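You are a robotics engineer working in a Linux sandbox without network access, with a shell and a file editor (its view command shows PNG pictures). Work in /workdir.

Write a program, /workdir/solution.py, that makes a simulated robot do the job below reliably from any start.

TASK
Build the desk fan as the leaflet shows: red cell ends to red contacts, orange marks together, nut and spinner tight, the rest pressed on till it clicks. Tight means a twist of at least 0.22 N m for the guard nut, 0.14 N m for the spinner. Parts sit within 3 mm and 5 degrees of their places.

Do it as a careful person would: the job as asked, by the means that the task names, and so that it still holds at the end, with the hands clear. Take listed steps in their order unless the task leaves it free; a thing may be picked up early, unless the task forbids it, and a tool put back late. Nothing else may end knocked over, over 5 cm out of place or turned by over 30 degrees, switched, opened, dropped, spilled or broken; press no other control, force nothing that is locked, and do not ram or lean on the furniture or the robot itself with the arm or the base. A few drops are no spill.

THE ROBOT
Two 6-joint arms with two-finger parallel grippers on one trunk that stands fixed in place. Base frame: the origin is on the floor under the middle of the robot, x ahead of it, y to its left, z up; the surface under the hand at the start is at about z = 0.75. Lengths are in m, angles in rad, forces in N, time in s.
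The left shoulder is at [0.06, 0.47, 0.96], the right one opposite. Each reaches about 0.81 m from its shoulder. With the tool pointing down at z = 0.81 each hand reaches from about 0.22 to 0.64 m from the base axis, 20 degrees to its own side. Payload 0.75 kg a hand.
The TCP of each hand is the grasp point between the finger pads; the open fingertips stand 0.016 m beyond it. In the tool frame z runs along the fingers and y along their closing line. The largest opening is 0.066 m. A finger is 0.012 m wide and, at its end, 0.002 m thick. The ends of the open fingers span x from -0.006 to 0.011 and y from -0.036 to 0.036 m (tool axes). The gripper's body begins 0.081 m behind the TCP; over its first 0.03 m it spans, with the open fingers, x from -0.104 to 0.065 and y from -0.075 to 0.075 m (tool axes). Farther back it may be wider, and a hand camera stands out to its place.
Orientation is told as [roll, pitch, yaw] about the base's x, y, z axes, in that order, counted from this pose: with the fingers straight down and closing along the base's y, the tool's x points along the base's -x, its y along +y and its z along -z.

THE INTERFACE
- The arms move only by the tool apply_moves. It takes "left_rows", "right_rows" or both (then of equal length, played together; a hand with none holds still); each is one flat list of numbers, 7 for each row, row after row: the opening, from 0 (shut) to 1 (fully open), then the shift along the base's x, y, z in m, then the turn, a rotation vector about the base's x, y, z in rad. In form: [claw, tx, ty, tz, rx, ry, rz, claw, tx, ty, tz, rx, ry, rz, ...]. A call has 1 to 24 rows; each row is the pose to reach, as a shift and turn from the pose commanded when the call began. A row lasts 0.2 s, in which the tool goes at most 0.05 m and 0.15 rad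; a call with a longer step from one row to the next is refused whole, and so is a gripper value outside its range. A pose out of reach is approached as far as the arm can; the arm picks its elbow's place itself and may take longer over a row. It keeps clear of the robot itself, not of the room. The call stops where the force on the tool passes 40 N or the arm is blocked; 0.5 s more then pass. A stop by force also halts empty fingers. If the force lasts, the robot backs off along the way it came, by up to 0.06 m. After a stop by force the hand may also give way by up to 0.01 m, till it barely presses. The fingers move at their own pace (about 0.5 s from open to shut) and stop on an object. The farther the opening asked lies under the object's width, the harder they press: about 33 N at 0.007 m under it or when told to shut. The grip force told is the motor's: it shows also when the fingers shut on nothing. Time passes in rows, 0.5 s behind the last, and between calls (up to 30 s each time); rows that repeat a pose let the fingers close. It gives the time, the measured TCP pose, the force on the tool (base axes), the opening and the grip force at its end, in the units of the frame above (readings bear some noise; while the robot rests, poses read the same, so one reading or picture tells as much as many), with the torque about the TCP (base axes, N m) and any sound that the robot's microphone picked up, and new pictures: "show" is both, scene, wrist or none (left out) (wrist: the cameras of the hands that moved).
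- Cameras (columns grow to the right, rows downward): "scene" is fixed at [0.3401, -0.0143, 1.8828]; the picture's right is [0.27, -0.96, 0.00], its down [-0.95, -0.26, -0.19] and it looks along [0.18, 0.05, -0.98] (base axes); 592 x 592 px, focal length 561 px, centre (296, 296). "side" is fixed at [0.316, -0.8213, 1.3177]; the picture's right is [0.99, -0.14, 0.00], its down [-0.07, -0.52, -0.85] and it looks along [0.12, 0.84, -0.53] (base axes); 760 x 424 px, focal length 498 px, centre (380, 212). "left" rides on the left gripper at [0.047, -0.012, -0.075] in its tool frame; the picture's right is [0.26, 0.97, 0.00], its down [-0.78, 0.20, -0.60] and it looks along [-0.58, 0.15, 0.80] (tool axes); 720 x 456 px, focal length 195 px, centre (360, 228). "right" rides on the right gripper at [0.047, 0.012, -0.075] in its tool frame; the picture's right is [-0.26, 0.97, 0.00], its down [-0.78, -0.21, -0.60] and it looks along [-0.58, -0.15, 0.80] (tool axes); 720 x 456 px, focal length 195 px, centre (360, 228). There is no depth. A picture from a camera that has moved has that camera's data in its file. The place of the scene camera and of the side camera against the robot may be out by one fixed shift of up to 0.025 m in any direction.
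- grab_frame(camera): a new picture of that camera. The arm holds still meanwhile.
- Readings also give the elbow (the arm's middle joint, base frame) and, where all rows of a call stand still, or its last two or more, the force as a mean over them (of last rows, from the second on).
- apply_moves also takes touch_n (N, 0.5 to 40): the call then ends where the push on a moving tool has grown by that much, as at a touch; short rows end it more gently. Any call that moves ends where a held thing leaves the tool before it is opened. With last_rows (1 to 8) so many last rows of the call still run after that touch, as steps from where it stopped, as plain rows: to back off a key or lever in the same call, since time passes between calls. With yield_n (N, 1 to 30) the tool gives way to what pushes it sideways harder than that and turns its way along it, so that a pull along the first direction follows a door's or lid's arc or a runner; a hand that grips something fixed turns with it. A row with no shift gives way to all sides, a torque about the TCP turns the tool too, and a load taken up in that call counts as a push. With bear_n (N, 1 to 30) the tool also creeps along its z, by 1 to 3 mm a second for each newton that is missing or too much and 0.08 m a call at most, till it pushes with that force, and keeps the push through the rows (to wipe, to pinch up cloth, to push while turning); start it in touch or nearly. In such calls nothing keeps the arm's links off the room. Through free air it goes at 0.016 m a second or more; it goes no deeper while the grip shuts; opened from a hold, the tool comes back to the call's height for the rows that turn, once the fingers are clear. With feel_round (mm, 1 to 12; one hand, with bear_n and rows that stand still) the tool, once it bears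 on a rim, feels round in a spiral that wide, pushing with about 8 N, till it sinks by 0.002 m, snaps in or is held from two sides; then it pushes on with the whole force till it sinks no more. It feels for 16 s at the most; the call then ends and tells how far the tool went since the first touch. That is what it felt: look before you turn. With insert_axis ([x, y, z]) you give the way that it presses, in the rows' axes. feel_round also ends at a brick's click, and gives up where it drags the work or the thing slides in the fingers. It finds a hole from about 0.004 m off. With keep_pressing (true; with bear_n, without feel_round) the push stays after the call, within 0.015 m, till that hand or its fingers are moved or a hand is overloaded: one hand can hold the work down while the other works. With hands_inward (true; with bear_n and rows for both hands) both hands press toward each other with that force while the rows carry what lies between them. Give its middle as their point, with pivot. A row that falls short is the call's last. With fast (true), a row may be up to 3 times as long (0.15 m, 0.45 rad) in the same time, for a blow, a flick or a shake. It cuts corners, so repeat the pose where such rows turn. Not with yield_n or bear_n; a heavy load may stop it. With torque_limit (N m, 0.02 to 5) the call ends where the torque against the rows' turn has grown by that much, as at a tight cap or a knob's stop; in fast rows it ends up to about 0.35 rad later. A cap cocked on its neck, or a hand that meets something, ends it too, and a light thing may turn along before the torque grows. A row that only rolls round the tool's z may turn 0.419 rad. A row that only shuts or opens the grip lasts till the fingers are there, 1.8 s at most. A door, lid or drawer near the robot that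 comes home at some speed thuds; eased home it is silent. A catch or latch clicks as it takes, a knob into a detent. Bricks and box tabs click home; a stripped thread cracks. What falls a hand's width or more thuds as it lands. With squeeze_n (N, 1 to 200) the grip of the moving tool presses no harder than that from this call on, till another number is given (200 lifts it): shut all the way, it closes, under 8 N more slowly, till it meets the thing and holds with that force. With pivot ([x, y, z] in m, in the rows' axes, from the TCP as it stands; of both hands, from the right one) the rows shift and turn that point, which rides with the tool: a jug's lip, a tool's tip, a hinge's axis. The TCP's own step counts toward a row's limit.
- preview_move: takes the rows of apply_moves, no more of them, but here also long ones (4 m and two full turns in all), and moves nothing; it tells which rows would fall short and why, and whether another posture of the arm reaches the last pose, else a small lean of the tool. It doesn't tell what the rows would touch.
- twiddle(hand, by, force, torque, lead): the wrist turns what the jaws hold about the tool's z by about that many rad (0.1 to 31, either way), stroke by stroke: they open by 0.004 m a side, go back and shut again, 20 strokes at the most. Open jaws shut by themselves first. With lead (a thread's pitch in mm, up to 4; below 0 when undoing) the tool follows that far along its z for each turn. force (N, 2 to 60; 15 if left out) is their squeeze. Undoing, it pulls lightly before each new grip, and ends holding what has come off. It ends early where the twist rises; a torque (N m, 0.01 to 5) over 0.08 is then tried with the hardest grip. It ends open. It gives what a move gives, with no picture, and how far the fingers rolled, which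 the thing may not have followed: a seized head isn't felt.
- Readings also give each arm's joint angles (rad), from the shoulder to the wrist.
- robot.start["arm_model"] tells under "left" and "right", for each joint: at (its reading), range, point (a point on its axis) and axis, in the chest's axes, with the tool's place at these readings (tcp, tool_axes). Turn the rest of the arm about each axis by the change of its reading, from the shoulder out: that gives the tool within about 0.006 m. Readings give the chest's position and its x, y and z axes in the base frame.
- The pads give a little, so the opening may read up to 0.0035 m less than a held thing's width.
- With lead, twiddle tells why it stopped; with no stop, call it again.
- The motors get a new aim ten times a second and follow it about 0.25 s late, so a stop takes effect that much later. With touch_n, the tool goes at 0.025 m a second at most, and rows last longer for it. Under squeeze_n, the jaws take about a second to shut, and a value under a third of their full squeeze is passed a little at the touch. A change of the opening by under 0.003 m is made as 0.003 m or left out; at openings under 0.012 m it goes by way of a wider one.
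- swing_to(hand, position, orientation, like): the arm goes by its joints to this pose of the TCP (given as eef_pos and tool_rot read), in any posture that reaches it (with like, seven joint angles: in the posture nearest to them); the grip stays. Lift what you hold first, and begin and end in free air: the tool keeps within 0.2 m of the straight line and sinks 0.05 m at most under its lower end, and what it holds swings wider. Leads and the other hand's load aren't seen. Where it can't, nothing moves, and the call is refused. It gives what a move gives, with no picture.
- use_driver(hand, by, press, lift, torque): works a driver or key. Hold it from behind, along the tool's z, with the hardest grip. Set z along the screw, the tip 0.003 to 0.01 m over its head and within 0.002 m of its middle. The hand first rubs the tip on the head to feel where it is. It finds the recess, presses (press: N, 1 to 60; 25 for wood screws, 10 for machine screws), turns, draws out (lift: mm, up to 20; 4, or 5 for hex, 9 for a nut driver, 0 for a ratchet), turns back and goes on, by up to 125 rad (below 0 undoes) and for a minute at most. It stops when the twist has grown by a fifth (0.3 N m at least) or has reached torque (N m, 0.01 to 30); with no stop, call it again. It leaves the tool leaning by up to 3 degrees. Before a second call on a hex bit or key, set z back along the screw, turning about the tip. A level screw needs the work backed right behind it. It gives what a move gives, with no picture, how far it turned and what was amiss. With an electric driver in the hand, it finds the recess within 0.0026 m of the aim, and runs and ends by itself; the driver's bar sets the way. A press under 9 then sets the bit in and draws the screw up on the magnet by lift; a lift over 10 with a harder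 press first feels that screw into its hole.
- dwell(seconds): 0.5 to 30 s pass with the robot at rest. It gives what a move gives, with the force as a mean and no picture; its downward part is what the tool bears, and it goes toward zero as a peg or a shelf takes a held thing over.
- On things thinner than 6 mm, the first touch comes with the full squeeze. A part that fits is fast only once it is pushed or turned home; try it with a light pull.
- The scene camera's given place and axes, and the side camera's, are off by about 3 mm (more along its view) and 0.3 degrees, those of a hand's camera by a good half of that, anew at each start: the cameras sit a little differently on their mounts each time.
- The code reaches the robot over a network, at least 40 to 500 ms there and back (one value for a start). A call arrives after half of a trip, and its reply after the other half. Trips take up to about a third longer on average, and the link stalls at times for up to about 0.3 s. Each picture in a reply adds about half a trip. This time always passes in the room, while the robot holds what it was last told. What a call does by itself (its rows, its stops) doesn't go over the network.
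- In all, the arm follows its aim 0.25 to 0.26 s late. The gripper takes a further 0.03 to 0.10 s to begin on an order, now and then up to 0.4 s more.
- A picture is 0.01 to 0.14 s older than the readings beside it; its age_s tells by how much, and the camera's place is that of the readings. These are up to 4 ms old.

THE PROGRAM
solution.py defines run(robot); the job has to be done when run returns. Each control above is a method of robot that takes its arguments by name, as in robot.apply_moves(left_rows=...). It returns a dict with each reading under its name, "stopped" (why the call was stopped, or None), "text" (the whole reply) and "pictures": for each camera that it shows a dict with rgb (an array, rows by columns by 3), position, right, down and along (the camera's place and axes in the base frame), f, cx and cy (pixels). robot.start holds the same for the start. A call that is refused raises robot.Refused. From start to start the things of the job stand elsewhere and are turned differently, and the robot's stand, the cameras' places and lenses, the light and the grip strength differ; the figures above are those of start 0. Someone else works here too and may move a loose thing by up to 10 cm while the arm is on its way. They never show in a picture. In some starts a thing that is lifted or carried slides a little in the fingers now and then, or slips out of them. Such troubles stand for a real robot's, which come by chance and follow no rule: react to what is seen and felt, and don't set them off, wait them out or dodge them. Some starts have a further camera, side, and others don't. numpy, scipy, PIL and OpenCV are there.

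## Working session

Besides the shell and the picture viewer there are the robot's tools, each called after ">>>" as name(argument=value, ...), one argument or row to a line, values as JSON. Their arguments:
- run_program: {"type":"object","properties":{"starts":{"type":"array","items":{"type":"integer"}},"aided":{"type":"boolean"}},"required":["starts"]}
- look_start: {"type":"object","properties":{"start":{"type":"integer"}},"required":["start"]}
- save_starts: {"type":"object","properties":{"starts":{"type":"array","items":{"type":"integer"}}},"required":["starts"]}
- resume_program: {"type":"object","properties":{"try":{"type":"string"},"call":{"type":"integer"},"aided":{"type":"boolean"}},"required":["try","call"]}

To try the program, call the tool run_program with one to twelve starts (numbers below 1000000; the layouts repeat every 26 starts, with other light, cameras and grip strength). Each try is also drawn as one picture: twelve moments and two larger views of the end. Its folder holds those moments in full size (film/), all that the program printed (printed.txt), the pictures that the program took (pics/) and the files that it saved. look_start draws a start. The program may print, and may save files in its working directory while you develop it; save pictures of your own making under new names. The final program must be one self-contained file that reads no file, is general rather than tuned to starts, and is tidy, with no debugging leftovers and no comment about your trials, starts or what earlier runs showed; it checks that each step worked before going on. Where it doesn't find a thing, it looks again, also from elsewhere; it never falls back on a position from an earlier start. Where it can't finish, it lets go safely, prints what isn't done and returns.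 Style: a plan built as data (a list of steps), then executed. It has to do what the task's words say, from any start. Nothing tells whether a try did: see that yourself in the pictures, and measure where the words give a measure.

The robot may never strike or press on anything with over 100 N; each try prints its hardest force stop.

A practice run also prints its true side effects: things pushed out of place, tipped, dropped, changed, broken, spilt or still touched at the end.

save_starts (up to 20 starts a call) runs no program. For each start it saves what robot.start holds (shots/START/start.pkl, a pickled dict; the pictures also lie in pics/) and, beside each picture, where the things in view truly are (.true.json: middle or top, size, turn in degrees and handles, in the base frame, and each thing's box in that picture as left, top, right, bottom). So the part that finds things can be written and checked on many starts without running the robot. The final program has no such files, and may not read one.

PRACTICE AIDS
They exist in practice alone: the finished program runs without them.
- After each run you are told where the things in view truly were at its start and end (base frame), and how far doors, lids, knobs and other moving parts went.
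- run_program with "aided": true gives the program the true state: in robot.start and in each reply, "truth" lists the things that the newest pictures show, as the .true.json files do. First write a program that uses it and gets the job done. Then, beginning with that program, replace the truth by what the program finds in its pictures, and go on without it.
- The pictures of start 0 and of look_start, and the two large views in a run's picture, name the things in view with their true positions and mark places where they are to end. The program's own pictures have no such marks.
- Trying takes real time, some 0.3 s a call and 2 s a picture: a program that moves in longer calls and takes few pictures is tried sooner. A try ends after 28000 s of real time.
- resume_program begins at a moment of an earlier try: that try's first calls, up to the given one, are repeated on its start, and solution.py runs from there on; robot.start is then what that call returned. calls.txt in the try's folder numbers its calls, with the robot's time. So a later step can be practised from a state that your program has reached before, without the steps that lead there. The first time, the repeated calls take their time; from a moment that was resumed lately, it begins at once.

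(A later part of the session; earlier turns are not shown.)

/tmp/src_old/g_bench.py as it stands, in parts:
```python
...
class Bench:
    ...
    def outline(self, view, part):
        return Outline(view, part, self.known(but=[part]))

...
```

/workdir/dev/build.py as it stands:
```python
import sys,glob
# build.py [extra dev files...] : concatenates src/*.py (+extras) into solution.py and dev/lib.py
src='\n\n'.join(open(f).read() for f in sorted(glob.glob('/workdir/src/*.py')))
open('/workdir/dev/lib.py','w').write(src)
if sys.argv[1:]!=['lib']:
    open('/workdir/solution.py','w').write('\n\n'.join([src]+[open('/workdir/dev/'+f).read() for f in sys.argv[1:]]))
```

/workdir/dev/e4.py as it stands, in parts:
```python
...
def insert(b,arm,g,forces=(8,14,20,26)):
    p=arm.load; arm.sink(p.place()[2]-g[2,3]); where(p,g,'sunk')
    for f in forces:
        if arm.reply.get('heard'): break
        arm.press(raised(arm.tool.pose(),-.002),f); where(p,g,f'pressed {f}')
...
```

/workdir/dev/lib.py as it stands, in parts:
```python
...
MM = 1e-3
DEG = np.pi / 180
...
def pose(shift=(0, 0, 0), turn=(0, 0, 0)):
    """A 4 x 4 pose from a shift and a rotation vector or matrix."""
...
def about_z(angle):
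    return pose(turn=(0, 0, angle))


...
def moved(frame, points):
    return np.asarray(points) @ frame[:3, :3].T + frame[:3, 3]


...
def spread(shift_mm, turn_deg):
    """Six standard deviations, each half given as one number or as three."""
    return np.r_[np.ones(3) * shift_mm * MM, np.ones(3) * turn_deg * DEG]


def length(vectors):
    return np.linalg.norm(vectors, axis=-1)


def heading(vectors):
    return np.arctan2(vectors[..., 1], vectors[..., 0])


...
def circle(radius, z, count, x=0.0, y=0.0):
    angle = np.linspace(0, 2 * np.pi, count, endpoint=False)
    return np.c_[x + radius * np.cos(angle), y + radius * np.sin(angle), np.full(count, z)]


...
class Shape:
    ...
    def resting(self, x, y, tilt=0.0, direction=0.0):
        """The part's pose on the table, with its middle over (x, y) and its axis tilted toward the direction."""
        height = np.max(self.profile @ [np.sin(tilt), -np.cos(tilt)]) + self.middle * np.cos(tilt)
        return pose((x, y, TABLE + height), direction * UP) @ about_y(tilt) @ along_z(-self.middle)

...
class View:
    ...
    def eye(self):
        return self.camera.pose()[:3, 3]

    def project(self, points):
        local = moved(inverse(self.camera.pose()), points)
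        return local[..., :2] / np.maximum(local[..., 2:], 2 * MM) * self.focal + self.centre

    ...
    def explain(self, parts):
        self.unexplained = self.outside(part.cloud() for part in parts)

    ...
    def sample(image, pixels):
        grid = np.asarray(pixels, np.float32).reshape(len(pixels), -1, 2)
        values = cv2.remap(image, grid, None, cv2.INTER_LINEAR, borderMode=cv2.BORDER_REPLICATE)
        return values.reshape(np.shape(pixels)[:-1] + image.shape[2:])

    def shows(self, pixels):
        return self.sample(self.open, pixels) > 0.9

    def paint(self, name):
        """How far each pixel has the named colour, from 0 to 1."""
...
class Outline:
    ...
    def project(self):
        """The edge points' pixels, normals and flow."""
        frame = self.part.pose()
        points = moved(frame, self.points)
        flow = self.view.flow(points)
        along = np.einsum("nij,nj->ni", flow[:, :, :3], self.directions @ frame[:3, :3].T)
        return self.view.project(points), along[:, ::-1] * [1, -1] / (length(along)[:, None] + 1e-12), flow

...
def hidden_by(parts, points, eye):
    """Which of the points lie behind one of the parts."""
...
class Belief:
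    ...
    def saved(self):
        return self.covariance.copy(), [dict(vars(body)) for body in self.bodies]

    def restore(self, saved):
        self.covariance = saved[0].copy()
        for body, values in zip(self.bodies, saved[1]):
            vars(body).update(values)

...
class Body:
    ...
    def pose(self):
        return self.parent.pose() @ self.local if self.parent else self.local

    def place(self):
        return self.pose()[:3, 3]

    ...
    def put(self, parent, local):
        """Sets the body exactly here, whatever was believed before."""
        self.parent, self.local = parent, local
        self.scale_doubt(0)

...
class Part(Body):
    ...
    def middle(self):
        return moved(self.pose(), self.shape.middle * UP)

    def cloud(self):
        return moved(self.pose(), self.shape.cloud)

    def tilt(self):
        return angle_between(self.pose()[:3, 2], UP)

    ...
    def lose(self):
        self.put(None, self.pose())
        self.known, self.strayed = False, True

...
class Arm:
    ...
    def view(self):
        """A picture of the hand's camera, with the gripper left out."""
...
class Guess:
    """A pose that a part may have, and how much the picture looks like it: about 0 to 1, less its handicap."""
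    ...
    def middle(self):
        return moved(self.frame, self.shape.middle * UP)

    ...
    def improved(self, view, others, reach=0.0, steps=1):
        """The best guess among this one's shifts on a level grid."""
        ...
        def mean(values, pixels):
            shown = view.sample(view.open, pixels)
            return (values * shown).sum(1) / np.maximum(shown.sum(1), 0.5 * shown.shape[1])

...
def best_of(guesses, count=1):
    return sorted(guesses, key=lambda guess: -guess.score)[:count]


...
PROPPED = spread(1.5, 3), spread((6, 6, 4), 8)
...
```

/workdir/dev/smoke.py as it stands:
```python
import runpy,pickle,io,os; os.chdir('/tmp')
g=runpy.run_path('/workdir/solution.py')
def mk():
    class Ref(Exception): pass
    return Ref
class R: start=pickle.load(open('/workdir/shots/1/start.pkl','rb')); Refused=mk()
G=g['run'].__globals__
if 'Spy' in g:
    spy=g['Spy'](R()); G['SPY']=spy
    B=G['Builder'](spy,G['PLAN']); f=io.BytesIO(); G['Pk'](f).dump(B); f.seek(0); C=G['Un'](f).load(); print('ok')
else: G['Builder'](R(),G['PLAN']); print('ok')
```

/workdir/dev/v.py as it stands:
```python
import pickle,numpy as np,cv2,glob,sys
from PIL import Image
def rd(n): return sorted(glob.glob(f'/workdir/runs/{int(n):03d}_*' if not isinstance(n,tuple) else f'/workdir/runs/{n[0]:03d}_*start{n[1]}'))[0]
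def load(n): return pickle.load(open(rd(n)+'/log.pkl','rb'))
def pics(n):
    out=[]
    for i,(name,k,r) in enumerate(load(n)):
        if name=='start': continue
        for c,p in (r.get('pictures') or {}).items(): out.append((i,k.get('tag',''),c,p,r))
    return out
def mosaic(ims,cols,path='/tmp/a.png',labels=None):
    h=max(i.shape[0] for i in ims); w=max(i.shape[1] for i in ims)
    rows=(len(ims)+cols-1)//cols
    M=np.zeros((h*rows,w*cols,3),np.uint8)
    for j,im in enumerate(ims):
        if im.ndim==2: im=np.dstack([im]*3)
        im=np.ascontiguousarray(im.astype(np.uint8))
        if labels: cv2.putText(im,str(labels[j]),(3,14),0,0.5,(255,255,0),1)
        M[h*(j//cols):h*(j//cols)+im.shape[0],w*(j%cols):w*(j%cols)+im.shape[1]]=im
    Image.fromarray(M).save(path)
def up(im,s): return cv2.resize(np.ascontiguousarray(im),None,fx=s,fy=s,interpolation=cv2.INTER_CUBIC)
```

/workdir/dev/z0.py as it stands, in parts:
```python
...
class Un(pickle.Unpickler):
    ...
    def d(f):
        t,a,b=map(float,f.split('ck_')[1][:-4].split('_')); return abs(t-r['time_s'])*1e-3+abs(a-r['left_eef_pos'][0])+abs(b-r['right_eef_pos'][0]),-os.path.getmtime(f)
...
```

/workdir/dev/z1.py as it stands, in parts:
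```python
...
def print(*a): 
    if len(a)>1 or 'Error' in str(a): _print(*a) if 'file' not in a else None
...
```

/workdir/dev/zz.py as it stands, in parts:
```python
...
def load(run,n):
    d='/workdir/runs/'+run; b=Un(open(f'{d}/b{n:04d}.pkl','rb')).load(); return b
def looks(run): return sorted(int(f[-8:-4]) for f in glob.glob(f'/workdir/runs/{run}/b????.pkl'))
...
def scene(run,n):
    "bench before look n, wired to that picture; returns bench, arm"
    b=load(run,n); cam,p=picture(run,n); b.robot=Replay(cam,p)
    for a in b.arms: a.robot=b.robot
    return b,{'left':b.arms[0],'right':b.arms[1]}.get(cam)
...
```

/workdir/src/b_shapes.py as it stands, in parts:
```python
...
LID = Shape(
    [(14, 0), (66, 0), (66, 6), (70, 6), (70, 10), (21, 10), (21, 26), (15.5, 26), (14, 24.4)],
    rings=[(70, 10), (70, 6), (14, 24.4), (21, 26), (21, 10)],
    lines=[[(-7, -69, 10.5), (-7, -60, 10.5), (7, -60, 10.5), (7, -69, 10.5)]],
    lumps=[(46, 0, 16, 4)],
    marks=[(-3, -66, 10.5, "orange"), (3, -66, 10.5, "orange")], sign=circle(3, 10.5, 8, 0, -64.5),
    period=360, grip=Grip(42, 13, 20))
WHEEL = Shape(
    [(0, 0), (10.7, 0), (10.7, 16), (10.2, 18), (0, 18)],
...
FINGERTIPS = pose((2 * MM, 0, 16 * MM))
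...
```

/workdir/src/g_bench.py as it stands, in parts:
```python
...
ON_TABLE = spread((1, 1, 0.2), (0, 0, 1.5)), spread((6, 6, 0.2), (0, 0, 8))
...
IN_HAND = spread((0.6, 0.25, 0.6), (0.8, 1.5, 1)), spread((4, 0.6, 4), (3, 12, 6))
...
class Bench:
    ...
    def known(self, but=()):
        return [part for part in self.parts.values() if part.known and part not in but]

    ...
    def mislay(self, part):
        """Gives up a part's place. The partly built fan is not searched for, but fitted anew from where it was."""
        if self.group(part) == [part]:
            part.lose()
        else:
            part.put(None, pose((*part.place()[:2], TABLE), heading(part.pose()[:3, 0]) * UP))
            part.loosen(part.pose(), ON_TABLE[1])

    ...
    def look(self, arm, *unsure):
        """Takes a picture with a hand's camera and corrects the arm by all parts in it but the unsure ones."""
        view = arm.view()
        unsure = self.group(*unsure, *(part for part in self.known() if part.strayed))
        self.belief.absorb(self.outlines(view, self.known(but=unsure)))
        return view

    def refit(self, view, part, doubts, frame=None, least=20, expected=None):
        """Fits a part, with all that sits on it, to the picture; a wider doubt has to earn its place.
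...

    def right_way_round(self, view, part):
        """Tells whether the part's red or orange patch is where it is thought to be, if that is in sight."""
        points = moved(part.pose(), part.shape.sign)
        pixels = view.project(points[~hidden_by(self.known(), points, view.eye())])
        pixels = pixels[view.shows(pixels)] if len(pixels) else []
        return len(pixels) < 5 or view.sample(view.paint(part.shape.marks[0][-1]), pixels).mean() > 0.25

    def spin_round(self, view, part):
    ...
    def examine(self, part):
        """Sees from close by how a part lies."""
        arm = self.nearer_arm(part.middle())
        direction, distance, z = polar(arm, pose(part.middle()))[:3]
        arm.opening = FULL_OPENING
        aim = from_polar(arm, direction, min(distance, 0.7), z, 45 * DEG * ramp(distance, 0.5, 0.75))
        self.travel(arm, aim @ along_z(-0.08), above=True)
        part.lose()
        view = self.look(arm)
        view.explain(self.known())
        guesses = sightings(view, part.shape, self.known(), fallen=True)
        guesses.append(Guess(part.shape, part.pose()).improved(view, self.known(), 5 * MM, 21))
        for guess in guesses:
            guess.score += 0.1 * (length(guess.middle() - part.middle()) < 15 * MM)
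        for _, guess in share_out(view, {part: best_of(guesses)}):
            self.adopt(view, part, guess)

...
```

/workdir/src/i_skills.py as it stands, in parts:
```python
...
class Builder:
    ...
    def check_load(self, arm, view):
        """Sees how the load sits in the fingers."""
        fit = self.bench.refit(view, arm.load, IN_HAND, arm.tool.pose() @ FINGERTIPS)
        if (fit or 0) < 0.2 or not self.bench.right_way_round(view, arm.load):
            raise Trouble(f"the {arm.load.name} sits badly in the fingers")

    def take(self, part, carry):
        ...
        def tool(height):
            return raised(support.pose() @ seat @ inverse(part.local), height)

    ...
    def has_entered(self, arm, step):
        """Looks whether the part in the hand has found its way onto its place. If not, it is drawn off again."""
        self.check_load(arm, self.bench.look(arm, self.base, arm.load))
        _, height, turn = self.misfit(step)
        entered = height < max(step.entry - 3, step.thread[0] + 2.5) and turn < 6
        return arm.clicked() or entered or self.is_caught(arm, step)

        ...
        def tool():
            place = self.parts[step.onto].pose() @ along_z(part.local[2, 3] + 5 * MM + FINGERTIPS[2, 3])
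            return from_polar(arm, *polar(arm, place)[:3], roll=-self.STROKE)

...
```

```bash
cd /workdir && python - <<'E'
import sys; sys.path.insert(0,'dev'); from ed import *
sub('src/b_shapes.py',('''    marks=[(-3, -66, 10.5, "orange"), (3, -66, 10.5, "orange")], sign=circle(3, 10.5, 8, 0, -64.5),
''','''    marks=[(-3, -66, 10.5, "orange"), (3, -66, 10.5, "orange")],
    sign=[(x, y, 10.5) for x in range(-6, 7, 2) for y in (-66, -63)],
'''))
sub('src/g_bench.py',('''    def right_way_round(self, view, part):
        """Tells whether the part's red or orange patch is where it is thought to be, if that is in sight."""
        points = moved(part.pose(), part.shape.sign)
        pixels = view.project(points[~hidden_by(self.known(), points, view.eye())])
        pixels = pixels[view.shows(pixels)] if len(pixels) else []
        return len(pixels) < 5 or view.sample(view.paint(part.shape.marks[0][-1]), pixels).mean() > 0.25
''','''    def patch_missed(self, view, part, spin=0.0):
        """The share of the part's red or orange patch that is not where it is thought to be; NaN if out of sight."""
        points = moved(part.pose() @ about_z(spin), part.shape.sign)
        pixels = view.project(points[~hidden_by(self.known(), points, view.eye())])
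        pixels = pixels[view.shows(pixels)] if len(pixels) else []
        return 1 - view.sample(view.paint(part.shape.marks[0][-1]), pixels).mean() if len(pixels) > 4 else np.nan

    def right_way_round(self, view, part):
        return not self.patch_missed(view, part) > 0.75

    def follow_patch(self, view, part):
        """Turns a part about its axis after its patch, if that has slipped from under the outline."""
        angles = np.arange(-15, 16) * DEG
        costs = np.nan_to_num([self.patch_missed(view, part, angle) for angle in angles], nan=1) + 2 * abs(angles)
        if abs(angles[costs.argmin()]) > 1.5 * DEG:
            part.local = part.local @ about_z(angles[costs.argmin()])
            self.refit(view, part, [spread(0, (0, 0, 1.5))], part.pose())
'''))
sub('src/i_skills.py',('''        fit = self.bench.refit(view, arm.load, IN_HAND, arm.tool.pose() @ FINGERTIPS)
''','''        fit = self.bench.refit(view, arm.load, IN_HAND, arm.tool.pose() @ FINGERTIPS)
        if arm.load.shape is LID:
            self.bench.follow_patch(view, arm.load)
'''),('''step.thread[0] + 2.5) and turn < 6
''','''step.thread[0] + 2.5) and turn < (2.8 if step.shape is LID else 6)
'''))
E
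python dev/build.py z0.py && python dev/smoke.py; cd dev; cat > t33.py <<'E'
from zz import *
for run in sorted(d.split('/')[-1] for d in glob.glob('/workdir/runs/051_*')):
    out=[]
    for n in looks(run):
        b=load(run,n); L=b.parts['lid']
        if not any(a.load is L for a in b.arms): continue
        b,arm=scene(run,n); L=b.parts['lid']
        if arm is None or arm.load is not L: continue
        v=b.look(arm,b.parts['base'],L); b.refit(v,L,IN_HAND,arm.tool.pose()@FINGERTIPS); h=heading(L.pose()[:3,0]); m=b.patch_missed(v,L)
        b.follow_patch(v,L); out.append('%d:%.2f>%.2f %+.1f'%(n,m,b.patch_missed(v,L),(heading(L.pose()[:3,0])-h)/DEG))
    print(run,' | '.join(out))
E
python t33.py
```

```text
ok
051_start165 195:0.00>0.00 +0.0 | 198:0.00>0.00 +0.0 | 200:0.00>0.00 +0.0 | 206:0.00>0.00 +0.0
051_start170 
051_start175 146:0.00>0.00 +0.0 | 149:0.00>0.00 +0.0 | 151:0.00>0.00 +0.0 | 160:0.29>0.00 -3.9
051_start176 120:0.00>0.00 +0.0 | 123:0.00>0.00 +0.0 | 125:0.00>0.00 +0.0 | 133:0.00>0.00 +0.0
051_start177 150:0.00>0.00 +0.0 | 153:0.00>0.00 +0.0 | 155:0.00>0.00 +0.0 | 161:0.00>0.00 +0.0
051_start178 172:0.00>0.00 +0.0 | 191:0.00>0.00 +0.0 | 193:0.00>0.00 +0.0 | 195:0.00>0.00 +0.0 | 201:0.00>0.00 +0.0
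051_start179 174:0.00>0.00 +0.0 | 177:0.00>0.00 +0.0 | 179:0.00>0.00 +0.0 | 185:0.00>0.00 +0.0
051_start180 193:0.00>0.00 +0.0 | 259:0.14>0.00 -2.6 | 261:0.00>0.00 +0.0 | 263:0.00>0.00 +0.0 | 271:0.00>0.00 +0.0
051_start181 216:0.00>0.00 +0.0 | 219:0.00>0.00 +0.0 | 221:0.00>0.00 +0.0 | 227:0.00>0.00 +0.0
051_start182 130:0.00>0.00 +0.0 | 133:0.00>0.00 +0.0 | 135:0.00>0.00 +0.0 | 140:0.00>0.00 +0.0
051_start183 184:0.00>0.00 +0.0 | 187:0.00>0.00 +0.0 | 189:0.00>0.00 +0.0 | 194:0.00>0.00 +0.0
051_start184 154:0.00>0.00 +0.0 | 157:0.00>0.00 +0.0 | 159:0.00>0.00 +0.0 | 164:0.00>0.00 +0.0
```

```bash
cd /workdir && dev/S 051_start183 | tr '|' '\n' | sed -n '/== deep/,$p' | head -30; dev/S 051_start180 | tr '|' '\n' | sed -n '/== lid/,/== speed/p'; cat src/h_plan.py
```

```text
286 == deep guard t=473
287 take deep l 0.1 45/0/0/-3 > 50/0/0/-25
301 DROP deep guard [480. 267.5 976.1]
304 refit deep 0.06 212 [-0. 0. 0. 0. -0. -0.] vs truth [-224.3 -196.7 213.9]
304 TROUBLE the deep guard sits badly in the fingers
307 adopt deep 0.73 [470.4 229.2 750.] tilt 0 [-1.6 13.2 6.] [(7, -25)]
307 adopt cap 1.06 [603.7 307.1 768.] tilt 180 [-4.3 11.1 18.] [(0, -145)]
307 overview missing ['deep'] -> []
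313 adopt deep 0.72 [470.5 229.1 750.] tilt 0 [-1.5 13.1 6.] [(7, -25)]
313 overview missing ['deep'] -> []
318 adopt deep 0.65 [474. 230.7 750.] tilt 0 [2. 14.7 6.] [(7, -25)]
330 adopt deep 0.68 [475.2 238.6 750.] tilt 0 [3.2 22.6 6.] [(7, -25)]
346 refit deep 0.08 357 [0.1 -0. -0. 0. 0. 0.] vs truth [-173. -228.3 129.7]
346 TROUBLE the deep guard is not on its place
351 adopt deep 0.74 [470.5 229. 750.] tilt 0 [-1.5 13. 6.] [(7, -25)]
351 overview missing ['deep'] -> []
357 adopt deep 0.72 [470.5 228.9 750.] tilt 0 [-1.5 12.9 6.] [(7, -25)]
357 overview missing ['deep'] -> []
362 adopt deep 0.66 [473.3 230.2 750.] tilt 0 [1.3 14.2 6.] [(7, -25)]
374 adopt deep 0.65 [475.1 238.5 750.] tilt 0 [3.1 22.5 6.] [(7, -25)]
391 refit deep 0.22 241 [-0. 0.1 0. 0.8 0.6 0.] vs truth [-172.2 -228.6 126.2]
391 TROUBLE the deep guard is not on its place
396 adopt deep 0.72 [470.3 228.8 750.] tilt 0 [-1.7 12.8 6.] [(7, -25)]
396 overview missing ['deep'] -> []
402 adopt deep 0.72 [470.3 228.7 750.] tilt 0 [-1.7 12.7 6.] [(7, -25)]
402 overview missing ['deep'] -> []
407 adopt deep 0.66 [473.5 230.1 750.] tilt 0 [1.5 14.1 6.] [(7, -25)]
419 adopt deep 0.69 [473.9 236.6 750.] tilt 0 [1.9 20.6 6.] [(7, -25)]
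433 refit deep 0.2 219 [-0.2 0.3 -0.6 0.2 0.5 -0.] vs truth [-172.8 -226.8 124.5]
433 TROUBLE the deep guard is not on its place
179 == lid t=279
180 take lid l 0.4 50/0/0/-70 > 53/0/0/38
194 DROP lid [343. 73.7 823.3]
195 TROUBLE the lid slipped in the left hand
199 adopt lid 0.78 [325.9 85.2 750.] tilt 0 [2.9 22.3 9.] []
199 overview missing ['lid'] -> []
202 adopt lid 0.67 [322.2 74.7 750.] tilt 0 [-0.8 11.8 9.] [(15, -137)]
202 take lid l 1.7 48/0/0/-61 > 53/0/0/-62
204 refit lid 0.29 230 [-0.4 -0.1 -0. 0. -0. -2.6] vs truth [-1.2 11.7 9.]
217 TROUBLE the fingers missed the lid
223 take lid l 3.4 47/0/0/122 > 53/0/0/118
226 TROUBLE the lid is not where it was
232 adopt lid 0.78 [327.2 89.1 750.] tilt 0 [3.1 22.1 8.] []
232 overview missing ['lid'] -> []
235 adopt lid 0.66 [323.9 78.8 750.] tilt 0 [-0.2 11.8 8.] [(15, -133)]
235 take lid r 3.1 61/8/-2/-14 > 53/8/-1/-6
239 refit lid 0.2 207 [0. -0. 0. -0. 0. 0.] vs truth [-0.2 11.8 8.]
239 TROUBLE the lid is not where it was
245 adopt lid 0.78 [327.2 89.1 750.] tilt 0 [3.1 22.1 8.] []
245 overview missing ['lid'] -> []
248 adopt lid 0.65 [323.3 79.2 750.] tilt 0 [-0.8 12.3 8.] [(15, -133)]
248 take lid l 3.2 47/5/7/55 > 53/4/7/59
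259 refit lid 0.77 240 [-1.8 -4.1 16.2 -14.3 3.7 -4.5] vs truth [-1.4 9.3 26.5]
261 hover err [0.6 -1.1 2.] [(2, -142)]
263 hover err [0.2 -0.9 0.6] [(1, -142)]
271 laid [0.3 0.8 0.2]
278 inspect lid [0.9 -0.5 0.2] err [0. 0.9 -0.5] ['snap']
279 == speed wheel t=445
# ---------------------------------------------------------------- choosing arm, grip and way

TILTS = (0, 8, 16, 24, 32, 40, 48, 54, 59, 64)
RELAY = 6.0


def has_fallen(part):
    return part.shape.small and part.shape is not CELL and part.tilt() > 15 * DEG


def holds_on(part):
    """The poses of the tool in a part's frame that hold it, and what is to be said against each."""
    grip = part.grip
    if part.shape is CELL:
        holds = np.vstack([grip.holds(range(42, 139, 8), depth) for depth in (4.5, 1.5)])
        return holds, np.repeat([0, 1.5], len(holds) // 2) + 2 * abs(holds[:, 2, 2])
    holds = grip.holds(range(0, 181, 9) if has_fallen(part) else TILTS)
    slanted, sign_hidden = holds[:, 2, 2] > -np.cos(12 * DEG), holds[:, :3, 0] @ part.shape.sign.sum(0) < 0
    return holds, 0.7 * slanted + 0.6 * sign_hidden


def on_map(chart, points):
    """The chart's values under the points."""
    cells = np.clip((points[..., :2] - MAP[0, 0]) / GRID + 0.5, 0, np.array(chart.shape) - 1).astype(int)
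    return chart[cells[..., 0], cells[..., 1]]


def depth_in(mask):
    return cv2.distanceTransform(np.uint8(mask), cv2.DIST_L2, 5) * GRID


@dataclass
class Carry:
    """One arm takes the part in a hold and brings it to a goal: its last one, or a place to change the grip."""
    arm: Arm
    hold: np.ndarray
    goal: np.ndarray
    last: bool
    cost: float


class Planner:
    """Weighs the ways to handle one part."""

    def __init__(self, bench, part):
        self.bench, self.part = bench, part
        self.holds, self.hold_costs = holds_on(part)

    def hindrance(self, tools, width):
        """What speaks against the gripper coming down to these poses: all that is near, and earlier mishaps."""
        cloud = gripper_cloud(width * MM)
        room = np.min([self.bench.room(cloud, raised(tools, height), self.bench.group(self.part))
                       for height in (0, 0.02, 0.05)], axis=0)
        points = placed(tools, cloud)
        hand = points[:, -len(HAND_CLOUD):]
        over_table = points[..., 2].min(1) + 2 * MM - TABLE
        overhang = (on_map(depth_in(self.bench.foreign), hand) * (hand[..., 2] < TABLE + 0.13)).max(1)
        cost = 4 * ramp(room, 14 * MM, 0) ** 2 + 2 * ramp(over_table, 4 * MM, 0) + 3 * ramp(overhang, 0.02, 0.06)
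        for mishap in self.bench.mishaps:
            apart = tools - mishap
            cost += 3 * ramp(length(length(apart[:, :3, :3])), 0.9, 0.2) * (length(apart[:, :3, 3]) < 0.1)
        return np.where(np.minimum(room, over_table) > 0.5 * MM, cost, np.inf)

    def weighed(self, tools, costs, width=None, count=300):
        """The costs with the hindrance added; only the `count` cheapest different poses are kept."""
        order = np.argsort(costs, axis=None)[:np.isfinite(costs).sum()]
        result = np.full(costs.size, np.inf)
        if len(order):
            tools = tools.reshape(-1, 4, 4)[order]
            _, first, same = np.unique((tools.reshape(-1, 16) @ np.sqrt(np.arange(2, 18))).round(6), True, True)
            extra, kept = np.full(len(first), np.inf), np.argsort(first)[:count]
            extra[kept] = self.hindrance(tools[first[kept]], self.part.grip.width + 5 if width is None else width)
            result[order] = costs.ravel()[order] + extra[same]
        return result.reshape(costs.shape)

    def taking(self, arm):
        """The cost of taking the part in each hold."""
        tools = self.part.pose() @ self.holds
        return self.weighed(tools, arm.strain(tools) + self.hold_costs, count=600)

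    def stations(self, site, keep_off):
        """Poses on free spots of the table where the part can be set down, and their costs."""
        shape = self.part.shape
        spots = np.stack(np.meshgrid(np.arange(0.29, 0.7, 0.025), np.arange(-0.45, 0.46, 0.025)), -1).reshape(-1, 2)
        room = on_map(depth_in(1 - self.bench.foreign), spots) + 0.01
        for other in self.bench.known(but=self.bench.group(self.part)):
            tall = ramp(other.cloud()[:, 2].max() - TABLE, 0.04, 0.1)
            spread_out = length(other.cloud()[:, :2] - other.middle()[:2]).max()
            room = np.minimum(room, length(spots - other.middle()[:2]) - spread_out - 0.06 * tall)
        room -= shape.extent if shape is CELL else shape.radius
        reaches = np.array([length(spots - arm.shoulder[:2]) for arm in self.bench.arms])
        costs = (2 * ramp(room, 0.08, 0.02) ** 2 + 2 * length(spots - self.part.middle()[:2]) + length(spots - site)
                 + 2 * ramp(reaches.min(0), 0.52, 0.6) + ramp(spots[:, 0] - shape.radius, 0.3, 0.22)
                 + np.where((room > 0.015) & (length(spots - site) > keep_off + 0.01), 0, np.inf))
        order = np.argsort(costs)
        at_each_reach = (order[np.unique(np.clip(reach[order], 0.5, 0.74) // 0.02, True)[1]] for reach in reaches)
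        best = np.unique(np.concatenate([order[:10], *at_each_reach]))
        ways = [(tilt * DEG, direction * DEG, cost)
                for tilt, cost in self.tilts().items() for direction in range(0, 360, 20)]
        return (np.array([shape.resting(*spot, *way[:2]) for spot in spots[best] for way in ways]),
                np.add.outer(costs[best], [way[2] for way in ways]).ravel())

    def tilts(self):
        """The tilts (degrees) at which the part may be let go, and their costs. A squat one rights itself a little."""
        if not has_fallen(self.part):
            return {90 if self.part.shape is CELL else 0: 0}
        return {0: 0, 18: 1.5, 90: 12, 99: 13, 108: 16} if self.part.shape.top < 20 * MM else {0: 0, 90: 12}

    def direct(self, goals, goal_costs=0.0, last=True):
        """The cheapest Carry to one of the goals."""
        carries = []
        for arm in self.bench.arms:
            taking = self.taking(arm)
            usable = np.isfinite(taking) | (np.arange(len(taking)) == 0)
            tools = goals[:, None] @ self.holds[usable]
            costs = self.weighed(tools, taking[usable] + arm.strain(tools) + np.reshape(goal_costs, (-1, 1)))
            goal, hold = np.unravel_index(costs.argmin(), costs.shape)
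            carries.append(Carry(arm, self.holds[usable][hold], goals[goal], last, costs.min()))
        return min(carries, key=lambda carry: carry.cost)

    def toward(self, goals, site, keep_off):
        """The first Carry on the cheapest way to one of the goals, with up to two changes of grip.

        A part that has fallen over is first stood up on the table.
        """
        stations, station_costs = self.stations(site, keep_off)
        if has_fallen(self.part):
            return self.direct(stations, station_costs, last=False)
        direct = self.direct(goals)
        if direct.cost < RELAY:
            return direct
        tools = goals[:, None] @ self.holds
        strains = np.array([arm.strain(stations[:, None] @ self.holds) for arm in self.bench.arms])
        in_hand = np.array([self.weighed(tools, arm.strain(tools), count=400).min(0) for arm in self.bench.arms])
        for _ in range(2):
            onward = (strains + (in_hand + self.hold_costs)[:, None]).min((0, 2)) + station_costs + RELAY
            in_hand = np.minimum(in_hand, (strains + onward[:, None]).min(1))
        return min(direct, self.direct(stations, onward, last=False), key=lambda carry: carry.cost)

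    def reaching(self, holds, width):
        """The arm and the hold, out of these, that suit best for work on the part where it is."""
        tools = self.part.pose() @ holds
        costs = np.array([self.weighed(tools, arm.strain(tools), width)
                          + 2 * length(arm.tool.place() - self.part.place()) for arm in self.bench.arms])
        if np.isinf(costs.min()):
            raise Trouble(f"no arm reaches the {self.part.name}")
        arm, hold = np.unravel_index(costs.argmin(), costs.shape)
        return self.bench.arms[arm], holds[hold]
```

```bash
cd /workdir/dev; cat > t34.py <<'E'
from zz import *
import time
for run,ns in (('051_start183',[n for n in looks('051_start183') if 307<n<335]),('051_start180',[202,235,248])):
  for n in ns:
    b,arm=scene(run,n); P=b.parts['deep guard' if '183' in run else 'lid']
    if arm is None or length(arm.tool.place()-P.middle())>0.12: continue
    v=b.look(arm); v.explain(b.known()); flat=Guess(P.shape,P.pose()).improved(v,b.known(),5*MM,21); out=[]
    t=time.time()
    x,y=P.middle()[:2]
    gs=best_of((Guess(P.shape,P.shape.resting(x,y,tl*DEG,d*DEG)).improved(v,b.known(),16*MM,17) for tl in (7,14,21) for d in range(0,360,30)),3)
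    for g in [flat]+gs:
        before=b.belief.saved(); P.put(None,g.frame); P.known=True
        f=b.refit(v,P,PROPPED); fr=P.pose(); tl=P.tilt()/DEG; low=P.cloud()[:,2].min(); b.belief.restore(before)
        s=Guess(P.shape,fr).improved(v,b.known(),2*MM,9).score
        out.append('%.2f>%.2f fit %.2f tilt %.0f low %.1f'%(g.score,s,f,tl,low*1e3-750))
    print(run,n,' | '.join(out),'%.1fs'%(time.time()-t))
E
python t34.py
```

```text
051_start183 310 0.38>0.46 fit 0.79 tilt 7 low -1.0 | 0.47>0.29 fit 0.50 tilt 8 low -0.6 | 0.46>0.65 fit 0.82 tilt 7 low -0.5 | 0.45>0.55 fit 0.83 tilt 7 low -0.2 0.8s
051_start183 316 0.38>0.47 fit 0.77 tilt 7 low -1.2 | 0.46>0.66 fit 0.76 tilt 7 low -0.8 | 0.46>0.53 fit 0.80 tilt 7 low -0.4 | 0.46>0.57 fit 0.83 tilt 7 low -0.4 0.7s
051_start183 320 0.33>0.49 fit 0.78 tilt 7 low -1.2 | 0.42>0.65 fit 0.82 tilt 7 low -0.8 | 0.41>0.66 fit 0.81 tilt 7 low -0.8 | 0.41>0.57 fit 0.82 tilt 7 low -0.4 0.7s
051_start183 334 0.33>0.65 fit 0.80 tilt 7 low -0.8 | 0.47>0.67 fit 0.77 tilt 7 low -0.7 | 0.38>0.59 fit 0.77 tilt 7 low -0.7 | 0.38>0.57 fit 0.83 tilt 7 low -0.2 0.6s
051_start180 202 0.50>0.87 fit 0.79 tilt 15 low -0.5 | 0.51>0.66 fit 0.72 tilt 15 low -0.4 | 0.47>0.66 fit 0.73 tilt 15 low -0.4 | 0.46>0.65 fit 0.72 tilt 15 low -0.0 0.5s
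051_start180 235 0.50>0.93 fit 0.86 tilt 15 low -0.7 | 0.59>0.70 fit 0.79 tilt 15 low -0.6 | 0.52>0.69 fit 0.79 tilt 15 low -0.6 | 0.49>0.83 fit 0.77 tilt 15 low -1.4 0.6s
051_start180 248 0.50>0.94 fit 0.86 tilt 15 low -0.7 | 0.56>0.70 fit 0.80 tilt 15 low -0.6 | 0.50>0.70 fit 0.79 tilt 15 low -0.6 | 0.48>0.71 fit 0.79 tilt 15 low -0.5 0.6s
```

```bash
cd /workdir && python - <<'E'
import sys; sys.path.insert(0,'dev'); from ed import *
sub('src/g_bench.py',('''        """Sees from close by how a part lies."""
''','''        """Sees from close by how a part lies. A large one may lean on something."""
'''),('''        part.lose()
        view = self.look(arm)
        view.explain(self.known())
''','''        view = self.look(arm)
        if not part.shape.small:
            fit = self.refit(view, part, (ON_TABLE[1], PROPPED[1]))
            if (fit or 0) > 0.55 and self.right_way_round(view, part):
                return
        part.lose()
        view.explain(self.known())
'''))
E
python dev/build.py z0.py && python dev/smoke.py
```

```text
ok
```

>>> resume_program(
  try="051_start183",
  call=286,
  aided=true,
)

```text
start 183: the program ran to its end; ended at 1082 s after 353 calls; force stops 0; side effects: none; picture: runs/052_start183/film.png
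truly, at the start (base frame, m): desk fan base middle [0.514, 0.0, 0.763], turned -90.0 degrees; deep guard middle [0.595, 0.165, 0.772], turned -90.0 degrees; propeller middle [0.504, -0.384, 0.761], turned -137.0 degrees; battery cell middle [0.331, 0.453, 0.759], turned -22.0 degrees; battery cell middle [0.567, 0.37, 0.759], turned -172.0 degrees; base lid middle [0.711, 0.365, 0.763], turned 158.0 degrees; speed wheel middle [0.271, 0.135, 0.759], turned -81.0 degrees; column middle [0.455, -0.134, 0.793], turned -145.0 degrees; motor pod middle [0.307, -0.257, 0.8], turned -8.0 degrees; guard nut middle [0.432, -0.237, 0.758], turned -151.0 degrees; spinner middle [0.348, -0.006, 0.758], turned -160.0 degrees; domed guard middle [0.583, -0.184, 0.771], turned -104.0 degrees; hub cap middle [0.57, 0.289, 0.759], turned -153.0 degrees; cell rest middle [0.463, 0.245, 0.754], turned -90.0 degrees; cell rest middle [0.463, 0.14, 0.754], turned -90.0 degrees
truly, at the end (base frame, m): desk fan base middle [0.298, -0.052, 0.763], turned 156.0 degrees; deep guard middle [0.298, -0.052, 0.895], turned -86.0 degrees; propeller middle [0.299, -0.054, 0.907], turned -122.0 degrees; battery cell middle [0.282, -0.087, 0.764], turned 156.0 degrees; battery cell middle [0.313, -0.018, 0.764], turned 156.0 degrees; base lid middle [0.297, -0.052, 0.784], turned 156.0 degrees; speed wheel middle [0.255, -0.034, 0.791], turned -136.0 degrees; column middle [0.297, -0.053, 0.798], turned -168.0 degrees; motor pod middle [0.297, -0.053, 0.88], turned -32.0 degrees; guard nut middle [0.297, -0.053, 0.884], turned 161.0 degrees; spinner middle [0.297, -0.053, 0.928], turned 171.0 degrees; domed guard middle [0.298, -0.052, 0.933], turned -72.0 degrees; hub cap middle [0.298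, -0.052, 0.956], turned 156.0 degrees
restored /workdir/runs/051_start183/ck_473.10_0.0547_0.3069.pkl deep guard 0.0002999999999999878
The fan is built.
calls 639 sim 1081.8 wall 990 cpu 18
```

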